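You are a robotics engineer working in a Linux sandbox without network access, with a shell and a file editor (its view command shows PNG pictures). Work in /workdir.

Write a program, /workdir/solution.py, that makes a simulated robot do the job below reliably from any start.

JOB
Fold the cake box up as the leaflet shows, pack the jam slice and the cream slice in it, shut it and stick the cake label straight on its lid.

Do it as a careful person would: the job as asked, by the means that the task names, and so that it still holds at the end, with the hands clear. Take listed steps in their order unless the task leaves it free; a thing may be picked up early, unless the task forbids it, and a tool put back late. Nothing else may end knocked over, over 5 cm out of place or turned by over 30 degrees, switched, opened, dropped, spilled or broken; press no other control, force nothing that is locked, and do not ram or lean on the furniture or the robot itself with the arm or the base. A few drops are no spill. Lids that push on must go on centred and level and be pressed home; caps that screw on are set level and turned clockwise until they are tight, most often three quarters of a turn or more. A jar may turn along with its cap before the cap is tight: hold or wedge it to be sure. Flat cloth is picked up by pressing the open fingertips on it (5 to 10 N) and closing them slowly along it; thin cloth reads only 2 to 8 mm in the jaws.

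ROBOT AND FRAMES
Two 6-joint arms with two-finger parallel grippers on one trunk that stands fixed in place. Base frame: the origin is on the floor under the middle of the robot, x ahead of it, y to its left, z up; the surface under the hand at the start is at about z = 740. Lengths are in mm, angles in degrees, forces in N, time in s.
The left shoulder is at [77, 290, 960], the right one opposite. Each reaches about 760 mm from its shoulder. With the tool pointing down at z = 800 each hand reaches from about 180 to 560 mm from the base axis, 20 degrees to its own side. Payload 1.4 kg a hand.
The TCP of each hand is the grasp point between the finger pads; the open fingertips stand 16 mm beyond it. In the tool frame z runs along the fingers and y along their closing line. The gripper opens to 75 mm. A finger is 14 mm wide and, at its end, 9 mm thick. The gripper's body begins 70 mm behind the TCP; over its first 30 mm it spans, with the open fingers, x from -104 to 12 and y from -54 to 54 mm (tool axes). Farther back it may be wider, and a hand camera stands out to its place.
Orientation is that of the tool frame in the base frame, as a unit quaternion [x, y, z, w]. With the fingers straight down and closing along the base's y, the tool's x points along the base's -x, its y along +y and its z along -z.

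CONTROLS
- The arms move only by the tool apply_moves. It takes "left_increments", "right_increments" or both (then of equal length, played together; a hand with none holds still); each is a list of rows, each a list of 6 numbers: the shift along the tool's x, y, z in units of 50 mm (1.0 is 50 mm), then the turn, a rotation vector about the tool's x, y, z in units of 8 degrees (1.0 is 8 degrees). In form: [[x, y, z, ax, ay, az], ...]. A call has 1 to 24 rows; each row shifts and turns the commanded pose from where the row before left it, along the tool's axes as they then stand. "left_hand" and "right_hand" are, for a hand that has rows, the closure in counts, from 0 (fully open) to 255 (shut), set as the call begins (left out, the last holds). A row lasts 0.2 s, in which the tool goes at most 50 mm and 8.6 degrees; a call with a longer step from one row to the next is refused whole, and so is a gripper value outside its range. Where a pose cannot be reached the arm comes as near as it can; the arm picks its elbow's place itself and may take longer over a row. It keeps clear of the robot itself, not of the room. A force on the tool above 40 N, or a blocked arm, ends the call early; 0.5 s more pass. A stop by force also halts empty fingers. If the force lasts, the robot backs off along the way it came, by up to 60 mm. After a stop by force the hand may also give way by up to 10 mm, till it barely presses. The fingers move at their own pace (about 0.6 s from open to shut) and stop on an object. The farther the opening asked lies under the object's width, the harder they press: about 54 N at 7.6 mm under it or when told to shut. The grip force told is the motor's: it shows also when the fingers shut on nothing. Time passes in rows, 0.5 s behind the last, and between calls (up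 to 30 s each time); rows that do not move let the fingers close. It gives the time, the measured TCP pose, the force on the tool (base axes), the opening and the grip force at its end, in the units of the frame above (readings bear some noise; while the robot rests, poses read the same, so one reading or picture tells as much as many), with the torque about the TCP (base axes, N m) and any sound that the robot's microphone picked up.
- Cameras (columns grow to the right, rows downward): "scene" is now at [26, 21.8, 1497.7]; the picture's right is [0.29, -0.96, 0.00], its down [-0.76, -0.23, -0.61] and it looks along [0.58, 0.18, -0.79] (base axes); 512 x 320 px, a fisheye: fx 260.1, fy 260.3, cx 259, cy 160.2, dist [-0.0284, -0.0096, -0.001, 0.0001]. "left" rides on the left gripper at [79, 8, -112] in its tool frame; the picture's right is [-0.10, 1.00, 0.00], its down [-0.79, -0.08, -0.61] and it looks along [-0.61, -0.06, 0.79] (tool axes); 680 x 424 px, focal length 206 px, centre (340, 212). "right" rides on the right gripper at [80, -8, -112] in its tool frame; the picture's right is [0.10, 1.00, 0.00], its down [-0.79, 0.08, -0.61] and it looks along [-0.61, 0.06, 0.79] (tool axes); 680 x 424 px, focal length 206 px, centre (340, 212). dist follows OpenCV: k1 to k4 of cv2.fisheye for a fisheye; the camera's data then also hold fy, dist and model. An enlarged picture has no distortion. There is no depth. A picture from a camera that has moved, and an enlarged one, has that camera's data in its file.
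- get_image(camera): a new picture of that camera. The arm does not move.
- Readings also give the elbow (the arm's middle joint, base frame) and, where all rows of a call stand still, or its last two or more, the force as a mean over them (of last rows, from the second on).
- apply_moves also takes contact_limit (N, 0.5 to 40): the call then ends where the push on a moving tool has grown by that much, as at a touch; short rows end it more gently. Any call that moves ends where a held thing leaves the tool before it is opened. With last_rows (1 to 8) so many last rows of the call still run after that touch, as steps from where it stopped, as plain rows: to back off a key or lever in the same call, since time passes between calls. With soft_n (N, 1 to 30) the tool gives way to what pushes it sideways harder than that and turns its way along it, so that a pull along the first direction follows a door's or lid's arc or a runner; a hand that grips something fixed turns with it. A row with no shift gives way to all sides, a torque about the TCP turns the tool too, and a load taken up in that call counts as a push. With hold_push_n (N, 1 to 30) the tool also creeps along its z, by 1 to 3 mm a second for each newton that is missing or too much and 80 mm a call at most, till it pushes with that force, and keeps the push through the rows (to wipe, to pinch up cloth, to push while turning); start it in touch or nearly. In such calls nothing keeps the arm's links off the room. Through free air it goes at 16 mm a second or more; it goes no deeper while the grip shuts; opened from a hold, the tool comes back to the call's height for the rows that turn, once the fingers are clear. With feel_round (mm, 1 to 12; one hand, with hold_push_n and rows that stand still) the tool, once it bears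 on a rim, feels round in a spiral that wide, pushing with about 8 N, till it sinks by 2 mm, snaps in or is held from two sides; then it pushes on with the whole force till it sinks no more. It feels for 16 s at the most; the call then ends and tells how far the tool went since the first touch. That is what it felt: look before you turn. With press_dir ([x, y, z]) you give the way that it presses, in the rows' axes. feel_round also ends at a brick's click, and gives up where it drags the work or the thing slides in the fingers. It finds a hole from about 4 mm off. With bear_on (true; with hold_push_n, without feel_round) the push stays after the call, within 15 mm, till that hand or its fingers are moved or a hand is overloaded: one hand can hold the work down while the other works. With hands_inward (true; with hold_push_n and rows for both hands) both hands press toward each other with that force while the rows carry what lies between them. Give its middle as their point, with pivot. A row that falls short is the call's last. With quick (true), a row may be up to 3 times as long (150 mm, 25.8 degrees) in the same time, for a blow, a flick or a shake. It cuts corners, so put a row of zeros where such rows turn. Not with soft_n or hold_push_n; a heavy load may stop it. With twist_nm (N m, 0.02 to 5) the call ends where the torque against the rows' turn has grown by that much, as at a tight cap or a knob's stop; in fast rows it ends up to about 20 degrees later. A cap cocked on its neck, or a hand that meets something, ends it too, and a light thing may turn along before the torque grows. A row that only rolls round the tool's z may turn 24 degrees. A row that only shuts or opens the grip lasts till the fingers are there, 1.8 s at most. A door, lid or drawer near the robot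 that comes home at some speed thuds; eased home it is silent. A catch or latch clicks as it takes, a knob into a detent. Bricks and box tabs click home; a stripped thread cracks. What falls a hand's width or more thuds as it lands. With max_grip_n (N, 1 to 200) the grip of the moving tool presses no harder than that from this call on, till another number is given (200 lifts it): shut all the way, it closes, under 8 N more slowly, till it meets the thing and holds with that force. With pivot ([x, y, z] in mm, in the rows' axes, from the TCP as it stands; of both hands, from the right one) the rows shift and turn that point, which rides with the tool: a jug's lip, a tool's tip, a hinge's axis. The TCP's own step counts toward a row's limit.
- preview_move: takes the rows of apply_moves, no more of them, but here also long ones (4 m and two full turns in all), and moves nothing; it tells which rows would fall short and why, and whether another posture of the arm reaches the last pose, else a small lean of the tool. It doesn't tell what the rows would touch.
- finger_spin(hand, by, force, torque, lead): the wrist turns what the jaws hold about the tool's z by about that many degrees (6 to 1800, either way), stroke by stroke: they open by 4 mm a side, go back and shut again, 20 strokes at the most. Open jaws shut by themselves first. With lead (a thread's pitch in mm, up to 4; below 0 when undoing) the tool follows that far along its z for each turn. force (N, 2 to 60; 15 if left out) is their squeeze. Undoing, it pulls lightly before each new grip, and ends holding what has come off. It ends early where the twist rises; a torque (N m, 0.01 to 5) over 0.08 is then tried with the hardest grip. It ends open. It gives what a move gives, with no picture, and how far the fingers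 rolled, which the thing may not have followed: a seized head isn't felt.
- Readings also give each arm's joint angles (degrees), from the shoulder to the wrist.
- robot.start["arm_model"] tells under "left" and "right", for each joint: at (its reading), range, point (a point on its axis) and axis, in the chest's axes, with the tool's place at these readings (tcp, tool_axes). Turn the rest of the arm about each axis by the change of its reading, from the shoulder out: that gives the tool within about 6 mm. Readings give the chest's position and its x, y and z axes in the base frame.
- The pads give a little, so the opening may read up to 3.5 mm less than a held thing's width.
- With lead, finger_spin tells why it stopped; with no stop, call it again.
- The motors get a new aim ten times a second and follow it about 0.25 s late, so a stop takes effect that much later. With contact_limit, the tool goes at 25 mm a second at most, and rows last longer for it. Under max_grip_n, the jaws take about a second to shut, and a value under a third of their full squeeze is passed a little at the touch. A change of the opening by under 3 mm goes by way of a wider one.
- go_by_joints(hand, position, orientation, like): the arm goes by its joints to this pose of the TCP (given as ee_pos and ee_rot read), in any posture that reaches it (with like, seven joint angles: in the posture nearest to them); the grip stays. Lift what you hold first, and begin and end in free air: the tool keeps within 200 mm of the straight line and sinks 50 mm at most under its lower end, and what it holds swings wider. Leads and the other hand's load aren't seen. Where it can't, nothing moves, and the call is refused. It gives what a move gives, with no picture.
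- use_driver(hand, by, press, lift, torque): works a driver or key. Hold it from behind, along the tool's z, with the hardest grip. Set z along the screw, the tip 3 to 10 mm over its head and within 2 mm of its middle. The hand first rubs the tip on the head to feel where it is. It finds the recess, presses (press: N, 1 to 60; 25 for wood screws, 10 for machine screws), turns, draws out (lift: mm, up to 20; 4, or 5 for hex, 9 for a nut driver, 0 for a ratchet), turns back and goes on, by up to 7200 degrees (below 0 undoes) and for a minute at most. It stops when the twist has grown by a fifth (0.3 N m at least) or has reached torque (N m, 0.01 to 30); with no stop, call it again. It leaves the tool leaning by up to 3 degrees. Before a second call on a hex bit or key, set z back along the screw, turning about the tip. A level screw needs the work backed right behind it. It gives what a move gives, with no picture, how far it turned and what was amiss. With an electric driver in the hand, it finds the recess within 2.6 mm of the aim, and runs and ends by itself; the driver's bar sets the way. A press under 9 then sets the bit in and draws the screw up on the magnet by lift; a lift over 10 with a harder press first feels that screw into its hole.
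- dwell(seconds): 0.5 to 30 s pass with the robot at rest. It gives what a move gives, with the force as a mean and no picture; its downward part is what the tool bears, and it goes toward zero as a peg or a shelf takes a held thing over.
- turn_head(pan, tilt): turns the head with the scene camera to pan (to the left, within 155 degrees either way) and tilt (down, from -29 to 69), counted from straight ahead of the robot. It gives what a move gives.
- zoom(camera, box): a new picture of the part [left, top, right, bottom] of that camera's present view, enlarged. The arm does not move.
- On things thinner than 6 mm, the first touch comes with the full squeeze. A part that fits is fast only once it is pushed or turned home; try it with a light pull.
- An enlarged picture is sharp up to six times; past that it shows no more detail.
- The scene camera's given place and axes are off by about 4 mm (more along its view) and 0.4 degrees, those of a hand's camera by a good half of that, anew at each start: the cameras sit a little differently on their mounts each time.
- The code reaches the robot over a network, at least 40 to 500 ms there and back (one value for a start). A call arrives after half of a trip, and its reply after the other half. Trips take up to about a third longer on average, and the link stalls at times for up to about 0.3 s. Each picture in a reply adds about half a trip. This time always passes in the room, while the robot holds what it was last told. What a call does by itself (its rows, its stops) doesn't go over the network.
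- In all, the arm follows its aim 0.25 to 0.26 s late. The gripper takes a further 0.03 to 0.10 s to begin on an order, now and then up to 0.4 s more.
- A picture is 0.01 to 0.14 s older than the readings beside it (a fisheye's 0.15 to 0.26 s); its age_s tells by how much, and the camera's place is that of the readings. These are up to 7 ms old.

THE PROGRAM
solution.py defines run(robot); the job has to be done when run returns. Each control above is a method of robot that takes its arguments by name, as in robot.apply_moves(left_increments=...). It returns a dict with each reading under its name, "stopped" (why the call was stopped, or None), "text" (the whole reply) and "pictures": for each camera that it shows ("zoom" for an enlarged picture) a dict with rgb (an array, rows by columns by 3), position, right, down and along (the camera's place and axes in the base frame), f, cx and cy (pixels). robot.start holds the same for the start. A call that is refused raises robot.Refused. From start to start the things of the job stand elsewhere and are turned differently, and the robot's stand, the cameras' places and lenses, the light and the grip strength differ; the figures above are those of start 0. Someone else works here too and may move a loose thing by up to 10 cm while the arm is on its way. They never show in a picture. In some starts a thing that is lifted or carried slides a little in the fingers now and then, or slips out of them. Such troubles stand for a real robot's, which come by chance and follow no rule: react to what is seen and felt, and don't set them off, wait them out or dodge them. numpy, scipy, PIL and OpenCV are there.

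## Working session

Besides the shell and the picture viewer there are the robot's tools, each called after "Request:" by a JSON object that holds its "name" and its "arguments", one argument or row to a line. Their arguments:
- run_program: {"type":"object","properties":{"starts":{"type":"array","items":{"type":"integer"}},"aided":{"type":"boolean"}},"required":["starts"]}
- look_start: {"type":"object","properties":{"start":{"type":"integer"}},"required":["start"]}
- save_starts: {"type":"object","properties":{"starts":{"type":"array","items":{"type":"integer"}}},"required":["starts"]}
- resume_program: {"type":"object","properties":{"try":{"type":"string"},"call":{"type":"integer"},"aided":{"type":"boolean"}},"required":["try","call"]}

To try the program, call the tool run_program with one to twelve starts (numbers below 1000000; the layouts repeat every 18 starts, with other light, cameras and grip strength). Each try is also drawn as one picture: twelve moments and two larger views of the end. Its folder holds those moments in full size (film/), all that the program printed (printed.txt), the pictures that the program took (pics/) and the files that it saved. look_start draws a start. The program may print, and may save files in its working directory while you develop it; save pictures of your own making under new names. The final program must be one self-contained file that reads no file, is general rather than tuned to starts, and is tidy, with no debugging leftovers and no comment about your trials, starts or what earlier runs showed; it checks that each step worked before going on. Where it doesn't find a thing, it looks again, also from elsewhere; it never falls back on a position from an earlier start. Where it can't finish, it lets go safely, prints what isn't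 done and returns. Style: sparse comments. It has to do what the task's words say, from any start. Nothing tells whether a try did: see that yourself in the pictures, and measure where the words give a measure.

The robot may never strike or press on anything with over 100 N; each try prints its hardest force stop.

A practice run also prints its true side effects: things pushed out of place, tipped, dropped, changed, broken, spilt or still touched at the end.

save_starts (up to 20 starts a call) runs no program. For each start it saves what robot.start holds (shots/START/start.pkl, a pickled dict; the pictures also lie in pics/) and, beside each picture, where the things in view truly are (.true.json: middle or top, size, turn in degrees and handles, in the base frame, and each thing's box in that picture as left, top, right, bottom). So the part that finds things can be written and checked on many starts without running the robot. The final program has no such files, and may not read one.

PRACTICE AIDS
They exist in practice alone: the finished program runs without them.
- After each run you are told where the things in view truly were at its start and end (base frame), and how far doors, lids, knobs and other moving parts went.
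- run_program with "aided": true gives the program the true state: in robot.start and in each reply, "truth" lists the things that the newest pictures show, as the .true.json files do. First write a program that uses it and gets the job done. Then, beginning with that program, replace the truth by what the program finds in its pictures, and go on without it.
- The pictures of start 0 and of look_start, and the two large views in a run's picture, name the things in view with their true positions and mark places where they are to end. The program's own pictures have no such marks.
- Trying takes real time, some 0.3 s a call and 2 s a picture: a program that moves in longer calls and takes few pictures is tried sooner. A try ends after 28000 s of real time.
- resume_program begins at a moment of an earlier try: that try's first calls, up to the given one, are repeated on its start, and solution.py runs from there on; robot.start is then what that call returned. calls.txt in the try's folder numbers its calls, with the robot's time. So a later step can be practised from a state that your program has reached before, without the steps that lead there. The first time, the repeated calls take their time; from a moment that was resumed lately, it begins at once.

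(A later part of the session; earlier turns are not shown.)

```bash
cd /workdir; cat dev/f0.py
```

```text
"""Folds the cake box, packs both slices, shuts the box and labels its lid.

Box frame: the origin is the middle of the base, u runs along its length, v toward the lid.
Hinges (0 is flat): fw, bw front and back wall, l lid, tf tuck flap and, after r or l for the
side, fe, be front and back ear, lw lid wing, ow, wt, iw outer wall, wall top and inner wall.
"""
import re
from contextlib import suppress
import cv2
import numpy as np
from scipy.optimize import least_squares
from scipy.spatial.transform import Rotation
HANDS=('left','right'); SIDE={'right':1,'left':-1}; OTHER={'left':'right','right':'left'}; TABLE=740.; SLICES=('jam slice','cream slice'); LABEL='cake label'
X,Y,Z=np.eye(3); DOWN=np.diag([-1.,1,-1])
class Upset(Exception): """A step did not come off; it may be tried again."""
class Undone(Exception): """A step failed at every try."""
'# ---- geometry'
def V(*a): return np.array(a,float)
def norm(v): return float(np.sqrt(np.dot(v,v)))
def unit(v): return np.asarray(v,float)/norm(v)
def cross(a,b): return np.array([a[1]*b[2]-a[2]*b[1],a[2]*b[0]-a[0]*b[2],a[0]*b[1]-a[1]*b[0]])
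def expm(w): return cv2.Rodrigues(np.radians(np.asarray(w,float)))[0]
def logm(R): return np.degrees(Rotation.from_matrix(R).as_rotvec())
def rot(axis,deg): return expm(unit(axis)*deg)
def sind(a): return np.sin(np.radians(a))
def cosd(a): return np.cos(np.radians(a))
def heading(B): return float(np.degrees(np.arctan2(B[1,0],B[0,0])))
def turned(angle): return (angle+180)%360-180
def slant(level): return lambda a:level*cosd(a)+Z*sind(a)
def frame(z,x):
    z=unit(z); x=unit(x-z*np.dot(x,z)); return np.column_stack([x,cross(z,x),z])
def tip(P,R,spot=(0,0,16),F=None):
    """A way point that puts this spot of the fingers at P and pushes there with the force F."""
    return (P-R@V(*spot),R,F,spot)
'# ---- the arms'
JOINT_AT=V([60,300,919],[80,300,960],[80,300,1224],[325,300,1284],[364.5,300,1210],[325,300,1174.7])
JOINT_AXIS=V([0,0,-1],[0,1,0],[0,1,0],[0,1,0],[1,0,0],[0,0,1])
Q_REF=V(0,0,90,90,90,0); Q_MIN=V(-148,-88,2,-88,2,-118); Q_MAX=V(173,118,175,88,178,118); Q_MID=V(20,40,90,50,90,0); Q_HOME=V(0,45,85,50,90,0)
STIFFNESS=V(80,80,80,10,10,10); GAIN=1-V(7,0,2.5,7,3.5,0)/1000; PLAY=V(.16,0,0,.06,.04,.03)
def shoulder(h): return JOINT_AT[0]*(1,-SIDE[h],1)
def fk(h,q):
    """The tool's place and axes, the Jacobian, and the joints' places."""
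    m=V(1,-SIDE[h],1); pts=np.vstack([JOINT_AT,(281,300,1043.7)])*m; axes=JOINT_AXIS*m*m[1]; R=DOWN
    for j in range(6):
        Q=expm(axes[j]*(q[j]-Q_REF[j])); o=pts[j].copy()
        pts[j:]=(pts[j:]-o)@Q.T+o; axes[j:]=axes[j:]@Q.T; R=Q@R
    return pts[6],R,np.vstack([np.cross(axes,pts[6]-pts[:6]).T,axes.T]),pts[:6]
def ik(h,p,R):
    """Joint angles for a pose, whatever their stops, and by how far the arm is too short."""
    s=-SIDE[h]; upper,fore=264,252.24; w=p+R@V(-44,0,-166.3)-(60,s*300,960); swing=np.degrees(np.arctan2(-s*w[1],w[0])); M=expm(Z*s*swing)@R@DOWN
    pitch=np.arctan2(M[0,2],M[2,2]); x=np.hypot(w[0],w[1])-20+74*np.sin(pitch); z=w[2]+74*np.cos(pitch)
    bend=np.arccos(np.clip((x*x+z*z-upper**2-fore**2)/(2*upper*fore),-1,1)); lift=np.degrees(np.arctan2(x,z)-np.arctan2(fore*np.sin(bend),upper+fore*np.cos(bend))); elbow=np.degrees(bend)+13.761
    wrist=(np.degrees(pitch)-lift-elbow+180,90-s*np.degrees(np.arcsin(np.clip(M[1,2],-1,1))),s*np.degrees(np.arctan2(M[1,0],M[1,1])))
    return V(swing,lift,elbow,*wrist),max(np.hypot(x,z)-upper-fore,0)
def slack(h,p,R):
    q,short=ik(h,p,R)
    return min((q-Q_MIN).min(),(Q_MAX-q).min(),q[2]-30)-short
def arm_shift(h,error):
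    """The joints' zero errors turn the tool but hardly move it at Q_HOME; the shoulders sag a little."""
    Q=expm((-.41*SIDE[h],-.22,0)); o=shoulder(h)
    return o-Q@o+error[6:]+fk(h,Q_HOME)[0]-fk(h,Q_HOME+error[:6])[0],Q
def true_pose(h,q,error):
    t,Q=arm_shift(h,error); p,R=fk(h,Q_MID+(q-Q_MID)*GAIN+error[:6])[:2]
    return t+Q@p,Q@R
def on_deck(p,R):
    """Whether the hand's camera would meet the robot's body."""
    camera=p+R@V(79,0,-112)
    return camera[0]<194 and camera[2]<894
def closure(gap): return int(round(np.clip(255*(1-gap/75),0,255)))
def rows_of(poses): return [[*map(float,R0.T@(p-p0)/50),*map(float,logm(R0.T@R)/8)] for (p0,R0),(p,R) in zip(poses,poses[1:])]
class Bot:
    """The robot, moved in true poses, and what is known of the things before it."""
    def __init__(self,robot):
        self.robot=robot; self.last=robot.start; self.clicks=0; self.cmd={h:self.read(h) for h in HANDS}; self.aim=dict(self.cmd)
        self.error={h:np.zeros(9) for h in HANDS}; self.mount={h:np.zeros(6) for h in HANDS}; self.eye=(np.zeros(3),np.eye(3))
        self.prior={n:(0,1.5) for n in HINGES}; self.A=dict.fromkeys(HINGES,0); self.things={}; self.exits={}; self.seen=False; self.adrift=set()
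        self.O=self.B=self.table=self.pink=self.head=self.sight=None
    def call(self,name,**kw):
        reply=getattr(self.robot,name)(**kw); text=reply['text']; self.clicks+='click' in text
        if 'left_ee_pos' in reply: self.last=reply
        if 'commanded pose is now the measured' in text: self.cmd={h:self.read(h) for h in HANDS}
        elif 'out of reach' in text: self.cmd.update({h:self.read(h) for h in HANDS if h+'_increments' in kw})
        if reply['stopped']: self.adrift=set(HANDS)
        dev_call(self,name,kw,reply)
        return reply
    def read(self,h): return V(*self.last[h+'_ee_pos']),Rotation.from_quat(self.last[h+'_ee_rot']).as_matrix()
    def gap(self,h): return self.last[h+'_finger_gap']
    def joints(self,h):
        q=ik(h,*self.read(h))[0]
        return q-PLAY*np.tanh((ik(h,*self.cmd[h])[0]-q)/.3)
    def pose(self,h): return true_pose(h,self.joints(h),self.error[h])
    def at(self,h):
        p,R=self.pose(h); return p+R@V(*self.aim[h][3])
    def command(self,h,p,R,F,spot):
        """What to ask for so that the tool truly gets to p, R and pushes there with the force F."""
        t,Q=arm_shift(h,self.error[h]); q=ik(h,Q.T@(p-t),Q.T@R)[0]; q=Q_MID+(q-self.error[h][:6]-Q_MID)/GAIN
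        if F is not None: q=q+np.degrees(fk(h,q)[2].T@np.r_[F,cross(R@V(*spot),F)]/1000/STIFFNESS)
        return fk(h,q)[:2]
    def within_reach(self,h,p,R,F=None,spot=(0,0,16)):
        """Leans the tool toward the shoulder where the wrist would meet its stop."""
        point=p+R@V(*spot); axis=cross((point-shoulder(h))*(1,1,0),Z)
        for lean in range(0,26,2):
            w=tip(point,rot(axis,lean)@R,spot,F); q=ik(h,*w[:2])[0]
            if q[3]-self.error[h][3]<83 and q[2]>28: break
        else: return p,R,F,spot
        for _ in range(6):
            if on_deck(*w[:2]): w=tip(point,rot(Y,2)@w[1],spot,F)
        dev_lean(self,h,lean)
        return w
    def path(self,left=(),right=(),turn=8.5,hold=0,raw=False,tries=2,**kw):
        """Way points for each hand; a bare number among them sets the length of the rows from there on."""
        ways={}; pace={}; step=48; self.seen=False
        for h,way in zip(HANDS,(left,right)):
            for w in way:
                if np.isscalar(w): pace[len(ways.get(h,()))]=w
                else: ways.setdefault(h,[]).append(w if raw else self.within_reach(h,*w))
        if not raw:
            dev_plan(self,ways,kw)
            self.aim.update({h:way[-1] for h,way in ways.items()}); ways={h:[self.command(h,*w) for w in way] for h,way in ways.items()}
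        poses={h:[self.cmd[h]] for h in ways}
        for k in range(max(map(len,ways.values()))):
            step=pace.get(k,step); legs={h:(*poses[h][-1],*way[min(k,len(way)-1)]) for h,way in ways.items()}
            n=int(max(max(norm(p-p0)/step,norm(logm(R0.T@R))/turn) for p0,R0,p,R in legs.values()))+1
            for h,(p0,R0,p,R) in legs.items(): poses[h]+=[(p0+(p-p0)*i/n,R0@expm(logm(R0.T@R)*i/n)) for i in range(1,n+1)]
        poses={h:t+t[-1:]*hold for h,t in poses.items()}; count=max(map(len,poses.values()))-1
        for i in range(0,count,24):
            part={h:t[i:i+25] for h,t in poses.items()}; self.cmd.update({h:t[-1] for h,t in part.items()}); before=dict(self.cmd)
            reply=self.call('apply_moves',**{h+'_increments':rows_of(t) for h,t in part.items()},**kw)
            if reply['stopped'] and tries>0:
                '# a stop resets the commands of both hands'
                row=re.search(r'row (\d+)',reply['text']); done=min(i+(int(row[1]) if row else 0),count)
                rest={h:[12,*poses[h][done:]] if h in poses else [before[h]] for h in HANDS}
                return self.path(**rest,raw=True,tries=tries-(.25 if 'left the tool' in reply['text'] else 1),**kw)
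            if reply['stopped'] or 'out of reach' in reply['text']: raise Upset('a move was cut short')
    def go(self,h,*way,gap=None,**kw):
        if gap is not None: kw[h+'_hand']=closure(gap)
        self.path(**{h:way},**kw)
    def move(self,hold=0,raw=False,**points): self.path(**{h:[w] for h,w in points.items()},hold=hold,raw=raw)
    def nudge(self,h,shift,step,**kw): self.go(h,step,(self.cmd[h][0]+shift,self.cmd[h][1]),raw=True,**kw)
    def grip(self,h,gap,force=200,rows=1):
        before=dict(self.cmd); kw={h+'_hand':closure(gap),'max_grip_n':force}
        if self.call('apply_moves',**{h+'_increments':[[0.]*6]*rows},**kw)['stopped']: self.path(**{g:[before[g]] for g in HANDS},raw=True,hold=2,**kw)
    def settle(self,h,n=1):
        """Makes up for what friction and weight leave between the tool and its aim."""
        for _ in range(n):
            p,R=self.pose(h); shift=self.aim[h][0]-p; turn=logm(self.aim[h][1]@R.T)
            if max(norm(shift),norm(turn))>.7: self.move(**{h:(self.cmd[h][0]+shift,expm(turn)@self.cmd[h][1])},raw=True)
    def rest(self,R,**places):
        away={h:(p,R) for h,p in places.items() if norm(self.aim[h][0]-p)>40}
        if away: self.move(**away,hold=1)
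        '# after a stop only a move to a named pose makes sure what the arm has been told'
        for h in sorted(self.adrift&set(places)):
            p,R=self.cmd[h]; self.adrift.remove(h)
            with suppress(self.robot.Refused): self.call('go_by_joints',hand=h,position=p.tolist(),orientation=Rotation.from_matrix(R).as_quat().tolist(),like=list(self.last[h+'_joint angles']))
    def aside(self,*hands): self.rest(DOWN,**{h:V(300,-SIDE[h]*285,925) for h in hands})
    def stow(self,*hands): self.rest(rot(Y,-12)@DOWN,**{h:V(270,320,1020) if h=='left' else V(230,-420,1020) for h in hands})
    def expect(self,**hinges):
        """Each hinge's likely angle, and how far it may be off."""
        self.prior.update(hinges); self.seen=False
    def scene(self,P=None,half=66):
        """The head camera's picture, enlarged round the point P if one is given."""
        if P is None: c=self.head=self.call('get_image',camera='scene')['pictures']['scene']
        else:
            u,v=np.clip(project(self.head,P),half,V(*self.head['rgb'].shape[1::-1])-half).astype(int).tolist()
            c=self.call('zoom',camera='scene',box=[u-half,v-half,u+half,v+half])['pictures']['zoom']
        p,R=camera_pose(c)
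        return with_pose(c,p+self.eye[0],self.eye[1]@R)
    def hand_view(self,h):
        """A hand camera's picture, and that camera's place and axes on the tool."""
        c=self.call('get_image',camera=h)['pictures'][h]; tp,tR=self.read(h); a,A=self.pose(h); p,R=camera_pose(c); at,axes=tR.T@(p-tp),tR.T@R; m=self.mount[h]
        return with_pose(c,a+A@(at+axes@m[:3]),A@axes@expm(m[3:])),at,axes
```

```bash
cd /workdir; sed -n 1,190p dev/f2.py
```

```text
'# ---- creasing the blank'
def release(b,h):
    """Lets go of what the hand holds or pins down, by the way noted for it."""
    before,gap,after=b.exits.pop(h)
    if before: b.go(h,*before); b.grip(h,gap)
    b.go(h,25,*after)
def pin(b,h,P,R,N,side,up=80):
    """Holds the card down at P with the force N."""
    spot=(0,8*side,16); b.go(h,tip(P+Z*70,R,spot),35,tip(P+Z*6,R,spot),gap=0); b.settle(h); unmoved(b); peek(b,h)
    b.exits[h]=((),0,[tip(P,R,spot,-Z*3),tip(P+Z*8,R,spot),45,tip(P+Z*up,R,spot)]); b.go(h,15,tip(P,R,spot,-Z*4),tip(P,R,spot,-Z*N))
def against(b,h,*way,share=.6,turn=8.5):
    """One hand works while the other, which pins the card, pushes back."""
    p,R,F,spot=b.aim[OTHER[h]]
    b.path(**{h:way,OTHER[h]:[(p,R,Z*F[2]-w[2]*(share,share,0),spot) for w in way if not np.isscalar(w)]},turn=turn)
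def arc(hinge,out,camera,spot=-8):
    """Way points round a hinge: angle, radius, height, the tool's lean, and forces inward, down and onward."""
    R=frame(-Z,camera); spot=(0,spot*np.sign(R[:,1]@out),16)
    def point(a,r,up=0,lean=-3,inward=0,down=0,onward=0):
        d=out*cosd(a)+Z*sind(a)
        return tip(hinge+d*r+Z*up,rot(cross(Z,out),lean)@R,spot,-d*inward-Z*down+(Z*cosd(a)-out*sind(a))*onward)
    return point
def lift(b,h,f,L,*then,push=7):
    """Raises a flat panel of length L by pushing on its edge."""
    b.go(h,f(0,L+8,65),35,f(0,L+8,5),gap=0); b.settle(h,2); peek(b,h); edge=f(0,L,0,-3,push+1,4)
    against(b,h,8,f(0,L+8,0,-3,0,5),f(0,L,0,-3,3,5),edge,edge,5,f(6,L,0,-3,push),f(12,L,0,-1,push),8,f(20,L,0,7,push),f(30,L,0,18,push),*[f(*p) for p in then],turn=6)
def side_flap(b,h,v):
    """Creases the inner wall on this hand's side; it then stands upright and serves as a handle."""
    W,U,Vv=look(b,*HANDS); k=np.sign(Vv[0]); U,Vv=U*k,Vv*k; s=SIDE[h]; g=OTHER[h]; end='r' if s*k>0 else 'l'; R=frame(-Z,-Vv); L=55.3
    touch(b,end+'ow',end+'wt',end+'iw'); tell(b,end+'ow',end+'wt',end+'iw')
    b.move(**{h:tip(W(k*s*215,k*v,110),R),g:tip(W(k*s*20,k*v,110),rot(Vv,-s*30)@R)})
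    pin(b,g,W(k*s*98,k*v,1.5),rot(Vv,-s*48)@R,11,s); b.expect(**{end+'wt':(70,30),end+'iw':(4,8)})
    shut_jaws,wide,half=(arc(W(k*s*138,k*v,0),s*U,-Vv,spot) for spot in(-8,29,24)); a=41; lift(b,h,shut_jaws,L,(a,L,0,30,4.5))
    for _ in range(3):
        short=TABLE+34-b.at(h)[2]
        if short<1.2: break
        a+=1.6*short; against(b,h,8,shut_jaws(a,L,0,34,4))
    st(b,'lift',h); against(b,h,15,shut_jaws(27,L+13,0,18))
    '# the inner finger keeps the outer wall down, so that the right crease takes the bend'
    b.go(h,25,wide(0,L+10,22,6),wide(0,L+10,5,2.5),gap=58); b.settle(h); st(b,'rest',h)
    meet=((0,L+8,0,2.2,0,4),(0,L,0,2.2,2,4),(0,L,0,2.2,6,3),(0,L,0,2.2,6,3)); rise=((18,L,0,20,4.5),(24,54,0,32,3.5),(30,52,0,44,2.5),(37,46,0,53,1.5))
    against(b,h,8,*[wide(*p) for p in meet],5,wide(6,L,0,4,6),wide(12,L,0,11,5),8,*[wide(*p) for p in rise],turn=6)
    b.go(h,8,half(42,32,0,55,1.5,0,1),half(44,18,0,55,2,0,2),gap=48); st(b,44,h)
    over=((62,19,0,55,-1,0,2.5),(85,22,0,55,-1.5,0,2.5),(104,25,0,55,-1.5,0,3),(120,26,0,55,-1.5,0,3),(129,26,0,57,-1,0,3)); b.go(h,8,*[half(*p) for p in over])
    b.go(h,15,shut_jaws(132,36,0,56,0,0,3),gap=0); b.go(h,8,shut_jaws(144,31,0,48,0,0,4),shut_jaws(155,26,0,42,0,0,6)); st(b,155,h)
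    b.go(h,15,*[shut_jaws(*p) for p in((140,28,0,42),(110,32,0,38),(70,45,0,30))],30,shut_jaws(65,90,0,20)); touch(b,**{end+'wt':78,end+'iw':4}); release(b,g); st(b,'flap',h)
    confirm(b,*HANDS,**{end+'wt':48})
def lid_wing(b,h):
    W,U,Vv=look(b,*HANDS); s=SIDE[h]; g=OTHER[h]; hinge=h[0]+'lw'; R=rot(Vv,-s*35)@rot(U,12)@frame(-Z,-Vv); f=arc(W(s*77.3,148,0),s*U,-Vv); r=34
    touch(b,hinge); tell(b,hinge,'l')
    b.move(**{h:f(0,52,70),g:tip(W(-s*5,123,80),R)}); pin(b,g,W(s*4,123,1.5),R,12,s); b.expect(**{hinge:(90,35)})
    rise=((45,44,0,26,5,0,.5),(58,44,0,35,4,0,1),(70,42,0,35,3,0,1.5),(85,38,0,35,2,0,2),(100,r,0,33,1,0,2)); lift(b,h,f,44.1,*rise,push=6); st(b,95,h)
    b.go(h,8,f(120,r,0,30,0,0,2),f(145,r,0,33,0,0,3),f(163,r,2,33,0,4)); st(b,173,h); force=4
    for _ in range(3):
        high=b.at(h)[2]-TABLE-5.6
        if high<1: break
        force+=1.5+.3*high; b.go(h,8,f(167,r,2,33,0,force),hold=1); st(b,round(force),h)
    b.go(h,15,f(130,r,0,30),f(85,r+3,0,20),30,f(75,75,0,10)); touch(b,**{hinge:90}); release(b,g); st(b,'wing',h)
    confirm(b,*HANDS,**{hinge:74})
def start_front(b):
    """Raises the front wall a little; it is creased hard once the back wall is done."""
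    W,U,Vv=look(b,*HANDS); f=arc(W(-22,-46,0),-Vv,-U); R=rot(U,-35)@frame(-Z,-U); touch(b,'fw'); tell(b,'fw','lfe','rfe')
    b.move(left=tip(W(-22,40,100),R),right=f(0,60,90)); pin(b,'left',W(-22,22,1.5),R,16,1); b.expect(fw=(40,18),lfe=(-10,10),rfe=(-10,10))
    lift(b,'right',f,52,(45,52,0,28,6,0,1),(58,52,0,40,4,0,2),(70,48,0,42,3,0,3),(78,45,0,42,1,0,4)); st(b,75,'right')
    b.go('right',15,f(50,50,0,42),f(30,64,0,35),30,f(50,100,0,10)); touch(b,fw=42); release(b,'left'); st(b,'front','right'); confirm(b,*HANDS,fw=22)
def tuck_flap(b):
    W,U,Vv=look(b,*HANDS); f=arc(W(-22,187.6,0),Vv,-U); R=frame(-Z,-U); touch(b,'tf'); tell(b,'bw','l','tf')
    b.move(left=f(0,55,65),right=tip(W(-22,-10,85),rot(U,20)@R)); pin(b,'right',W(-22,138,1.5),rot(U,35)@R,16,-1); b.expect(tf=(50,22))
    rise=((45,46,0,26,6,0,1),(58,46,0,35,4,0,2),(70,44,0,35,3,0,3),(85,40,0,35,2,0,4),(100,36,0,33,1,0,5),(112,35,0,30,0,0,6)); lift(b,'left',f,46.4,*rise); st(b,110,'left')
    b.go('left',12,f(80,38,0,25),f(45,44,0,25),25,f(40,80,5,25)); release(b,'right'); touch(b,tf=58); confirm(b,*HANDS,tf=28)
def back_wall(b):
    """Leads the lid by its tuck flap so that the back wall creases hard and the lid stays bent back."""
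    W,U,Vv=look(b,*HANDS); h='left'; R=frame(-Z,-U); start=np.cumsum([b.A[n] for n in('bw','l','tf')]); e=slant(Vv); tell(b,'fw','bw','l','tf','rbe')
    def f(wall,lid,flap,push=0,onward=0,r=22):
        P=W(-22,46,.7)+52*e(wall)+89.6*e(lid)+r*e(flap)
        return tip(P,rot(U,flap-90)@rot(Vv,-15)@R,F=-push*e(lid)+onward*e(lid+90))
    def lead(*way):
        against(b,h,18,*[f(*p) for p in way],share=.5,turn=7); touch(b,'tf','l',bw=min(way[-1][0],162),l=way[-1][1]-way[-1][0],tf=way[-1][2]-way[-1][1]); st(b,way[-1],h)
    b.move(left=f(*start,r=85),right=tip(W(-22,-10,105),rot(U,20)@R)); pin(b,'right',W(-26,-16,1.5),rot(U,33)@R,18,-1); touch(b,'tf','l')
    b.go(h,f(*start,r=62),gap=24); b.settle(h); peek(b,h); b.go(h,15,f(*start)); b.grip(h,0,35); st(b,'grip',h)
    b.expect(bw=(72,20),l=(-58,15),tf=(46,8),lbe=(-22,12),rbe=(-22,12))
    if start[0]<30:
        lead((15,22,60,-2,1),(35,47,72,-2,1),(58,70,88,-2,1),(78,88,96,-1,1)); lead((65,65,82,-1,0),(45,35,55,0,-1),(35,12,36,2,-1)); lead((48,2,36,5))
    lead((65,0,45,6),(90,8,55,7,-1),(112,22,66,8,-1)); lead((135,40,74,9,-1),(155,50,78,11,-1)); lead(*[(165,56,76,14,0)]*3)
    lead((155,50,80,7),(135,40,84,4),(112,22,92,2),(95,0,100,2)); lead((92,20,100),(90,45,100,0,1))
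    b.grip(h,30); b.go(h,f(90,40,95,r=65)); touch(b,bw=76,l=-58,tf=50,lbe=-22,rbe=-22); release(b,'right'); st(b,'back',h); confirm(b,*HANDS,bw=60)
def front_wall(b):
    W,U,Vv=look(b,*HANDS); a=max(b.A['fw'],25); h='right'; f=arc(W(-32,-46,0),-Vv,-U); R=rot(U,-9)@frame(-Z,-U); touch(b,'fw'); tell(b,'fw','lfe','rfe','bw','l')
    over=[tip(W(-62,v,z),rot(Vv,-12)@R) for v,z in((120,170),(40,165))]; b.path(left=[*over,tip(W(-32,14,105),R)],right=[f(a-12,75,10,48)])
    pin(b,'left',W(-32,24,1.5),R,16,1,105); b.exits['left'][2].extend(over[::-1]); b.expect(fw=(85,15),lfe=(-32,8),rfe=(-32,8))
    b.go(h,15,f(a-12,52,0,48),8,f(a,44,0,48,0,0,1),f(max(a,65),41,0,48,0,0,3),f(95,40,0,48,0,0,5),f(120,40,0,48,0,0,6)); st(b,120,h)
    b.go(h,8,f(145,40,0,46,0,0,7),f(170,40,6,44,0,8),f(170,40,6,44,0,14),hold=2); st(b,168,h)
    b.go(h,15,f(160,40,6,44,0,5),f(130,40,0,46),f(85,42,0,46),30,f(75,80,0,40)); touch(b,fw=88,lfe=-36,rfe=-36); release(b,'left'); st(b,'front',h); confirm(b,*HANDS,fw=76)
'# ---- moving the blank about'
def handle_at(b,end):
    """Where along the box open jaws come down round the upright inner wall."""
    top=b.A[end+'wt']
    return np.clip(137.9+4.7*cosd(top)+38*cosd(top+b.A[end+'iw']),130,165)
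def track(b,start,goal,A):
    """Places and axes of the box on its way, kept between the robot and the leaflet."""
    P=np.vstack(corners(A)); way=[]
    for t in np.linspace(0,1,9):
        O=start[0]+(goal[0]-start[0])*t; B=rot(Z,start[1]+(goal[1]-start[1])*t); x=P@B[0]
        if 0<t<1: O[0]=max(min(O[0],b.table['foot']-x.max()),180-x.min())
        way.append((O,B))
    return way
def slide_box(b,h,s,goal):
    """Slides the box to a place and turn, by the inner wall at its right (s = 1) or left end."""
    look(b,*HANDS); way=track(b,(b.O,goal[1]+turned(heading(b.B)-goal[1])),goal,b.A); u=handle_at(b,'r' if s>0 else 'l'); touch(b,'riw','liw'); tell(b)
    def f(O,B,up=0,u=141):
        toward=np.sign((shoulder(h)-O-B[:,0]*s*141)@B[:,0])
        for lean in range(0,22,3):
            Q=B@rot(Y,toward*lean)@rot(X,18*(b.A['bw']>30)); w=tip(O+B@V(s*u,0,2)+Q@Z*(26+up),Q@frame(-Z,-s*SIDE[h]*Y))
            if slack(h,*w[:2])>8: break
        return w
    b.go(h,f(*way[0],50,u),f(*way[0],32,u),gap=45); b.settle(h); unmoved(b); peek(b,h); b.go(h,15,f(*way[0],0,u)); b.grip(h,0,20); b.O,b.B=way[-1]; touch(b,*PANELS)
    b.go(h,35,*[f(*w) for w in way[1:]],turn=7,hold=1); b.grip(h,45); touch(b); b.go(h,f(*way[-1],55)); st(b,'carried',h); look(b,*HANDS)
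    if norm(b.O-goal[0])>28 or abs(turned(heading(b.B)-goal[1]))>12: raise Upset('the box did not follow the hand')
def feeder_points(b):
    P,yaw=b.things[LABEL]
    return P+V(*[(u,v,0) for u in np.linspace(-60,60,5) for v in np.linspace(-35,108,5)])@rot(Z,yaw).T
def first_hand(b):
    """The hand with more room at its side flap."""
    O,B=b.O,b.B; feeder=(feeder_points(b)-O)@B
    if B[0,1]<0 or((feeder[:,0]<335)&(abs(feeder[:,1]-15)<130)).any(): return 'left'
    room={h:slack(h,*tip(O+B@V(s*175,-18,30),B@rot(Y,s*52)@frame(-Z,-Y))[:2]) for h,s in SIDE.items()}
    return 'right' if room['left']<min(3,room['right']) else 'left'
def stages(b):
    """Where the blank lies for the flaps, for the walls and for the rest."""
    feeder=feeder_points(b); edge=b.table['edge']
    def place(x,y,yaw,near,far,right,depth):
        x=min(x,b.table['foot']-depth); close=feeder[(feeder[:,0]>x-near)&(feeder[:,0]<x+far),1]
        return V(x,max([y,*close+right]),TABLE),yaw
    return [place(max(315,edge+14),-10,-90,110,140,325,238),place(max(355,edge+70),-70,0,130,90,260,160),place(max(360,edge+70),-10,-90,130,240,280,180)]
def free_room(b,stops,hands):
    """The table's points in steps of 5 mm, and how far each is from where the blank and the left hand will be."""
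    def block(u0,u1,v0,v1): return V((u0,v0,0),(u1,v0,0),(u1,v1,0),(u0,v1,0))
    k=np.sign(b.B[0,1]); flaps=((b.O,b.B*(k,k,1)),(stops[-3][0],rot(Z,-90))); taken=[stops[-2][0]+block(-60,60,187,285)]
    taken+=[O+block(-290,0,-50,100)@B.T for h,(O,B) in zip(hands,flaps) if h=='left']
    for start,goal in zip([(b.O,heading(b.B))]+stops,stops): taken+=[O+P@B.T for O,B in track(b,start,goal,{}) for P in corners({})]
    free=np.ones((200,200),np.uint8)
    for P in taken: cv2.fillConvexPoly(free,np.round((P[:,:2]+(0,300))/5).astype(np.int32),0)
    return *np.meshgrid(np.arange(0,1000.,5),np.arange(-300,700.,5)),cv2.distanceTransform(free,cv2.DIST_L2,5)*5
'# ---- the slices'
def slice_grip(turn,lean): return rot(Z,turn)@rot(Y,-lean)@DOWN
def in_reach(P,R):
    P=V(*P[:2],TABLE+7)
    return all(slack('left',*tip(P+Z*z,R)[:2])>6 for z in(0,55)) and not on_deck(*tip(P,R)[:2])
def grasps(P,yaw,leans,skews=(0,)):
    """The turns and leans with which the left hand can take a slice, the best first."""
    turns=[t for skew in skews for t in sorted(turned(yaw+skew+k) for k in(0,180)) if abs(t+25)<120]
    return [(turn,lean) for lean in leans for turn in turns if in_reach(P,slice_grip(turn,lean))]
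def check_grip(b,name):
    if not 32<b.gap('left')<50: del b.exits['left']; raise Upset(f'the {name} is not in the fingers')
def take_slice(b,name,choices):
    if not choices: raise Upset(f'the {name} is out of reach')
    h='left'; R=slice_grip(*choices[0]); P=V(*b.things[name][0][:2],TABLE+7); touch(b,'base','low','lwt','liw'); note('  take',name,P,choices[0])
    b.go(h,tip(P+Z*90,R),tip(P+Z*45,R),gap=68); b.settle(h); P=close_look(b,h,name)-Z*20; b.go(h,15,tip(P,R)); b.grip(h,0,8)
    b.exits[h]=((25,tip(P+Z*90,R),tip(P+Z*8,R),tip(P,R)),68,[tip(P+Z*90,R)]); b.go(h,35,tip(P+Z*55,R)); note('  gap',b.gap(h)); check_grip(b,name)
    return choices[0]
def make_room(b,name,x,y,room,least=55):
    """Sets the slice down elsewhere if it is in the blank's way, or lies badly for packing."""
    P,yaw=locate(b,name); other=b.things[SLICES[name==SLICES[0]]][0]
    if room.flat[np.hypot(x-P[0],y-P[1]).argmin()]>least and grasps(P,yaw,(20,)): return
    barred=(x<max(b.table['edge']+55,310))|(x>540)|(y<100)|(y>min(b.table['wall']-100,470))|(np.hypot(x-other[0],y-other[1])<105)
    k=(np.minimum(room,75)-.05*np.hypot(x-400,y-330)-1e3*barred).argmax(); Q=V(x.flat[k],y.flat[k],TABLE+7)
    turn,lean=take_slice(b,name,grasps(P,yaw,(0,15,25,35,45))+grasps(P,yaw,(15,25,35,45),(15,-15,30,-30,40,-40)))
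    turn=max((0,-25,25,-50,-75,-100),key=lambda t:in_reach(Q,slice_grip(t,lean))); R=slice_grip(turn,lean); note('  to',Q,turn,'room',room.flat[k])
    b.go('left',35,tip(Q+Z*55,R)); check_grip(b,name); b.exits['left']=((35,tip(Q+Z*8,R),tip(Q,R),tip(Q,R)),68,[48,tip(Q+Z*90,R)]); release(b,'left'); b.things[name]=(Q+Z*20,turn)
    if norm((locate(b,name)[0]-Q)[:2])>35: raise Upset(f'the {name} is not where it was put')
def bring_over(b,h,way):
    """Carries what the hand holds over the box; again if the box is moved meanwhile."""
    start=b.aim[h]
    for _ in range(3):
        W,U,Vv=look(b); b.go(h,35,*way(W,Vv))
        if not moved(b): return W
        b.go(h,35,*way(W,Vv)[::-1],start)
    raise Upset('the box does not stay in place')
def in_box(b,name):
    at=(locate(b,name)[0]-b.O)@b.B; note('  in box',at)
    return abs(at[0])<68 and abs(at[1])<28
def pack(b,name,u):
    h='left'; b.stow(h); look(b,'right')
    if in_box(b,name): return
    lean=take_slice(b,name,grasps(*b.things[name],(20,28,12),(0,10,-10,25,-25)))[1]; touch(b); p,R=b.aim[h][:2]; b.go(h,35,(p+Z*30,R))
    def way(W,Vv): return [tip(W(*P),slice_grip(heading(b.B)+90,lean)) for P in((-190,-8,95),(u,2,88),(u,2,66))]
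    Q=bring_over(b,h,way)(u,2,8.5); R=slice_grip(heading(b.B)+90,lean); check_grip(b,name); b.settle(h,2); peek(b,h)
    b.go(h,15,tip(Q+Z*6,R)); b.settle(h); b.exits[h]=((8,tip(Q,R),tip(Q,R)),50,[tip(Q+Z*90,R)]); note('  down',b.gap(h)); release(b,h); peek(b,h); b.things[name]=(Q+Z*20,heading(b.B)+90)
    if not in_box(b,name): raise Upset(f'the {name} is not in the box')
'# ---- setting up the tray'
def hold_front(b,h,u,lean=39,down=9,angle=88,x=None):
```

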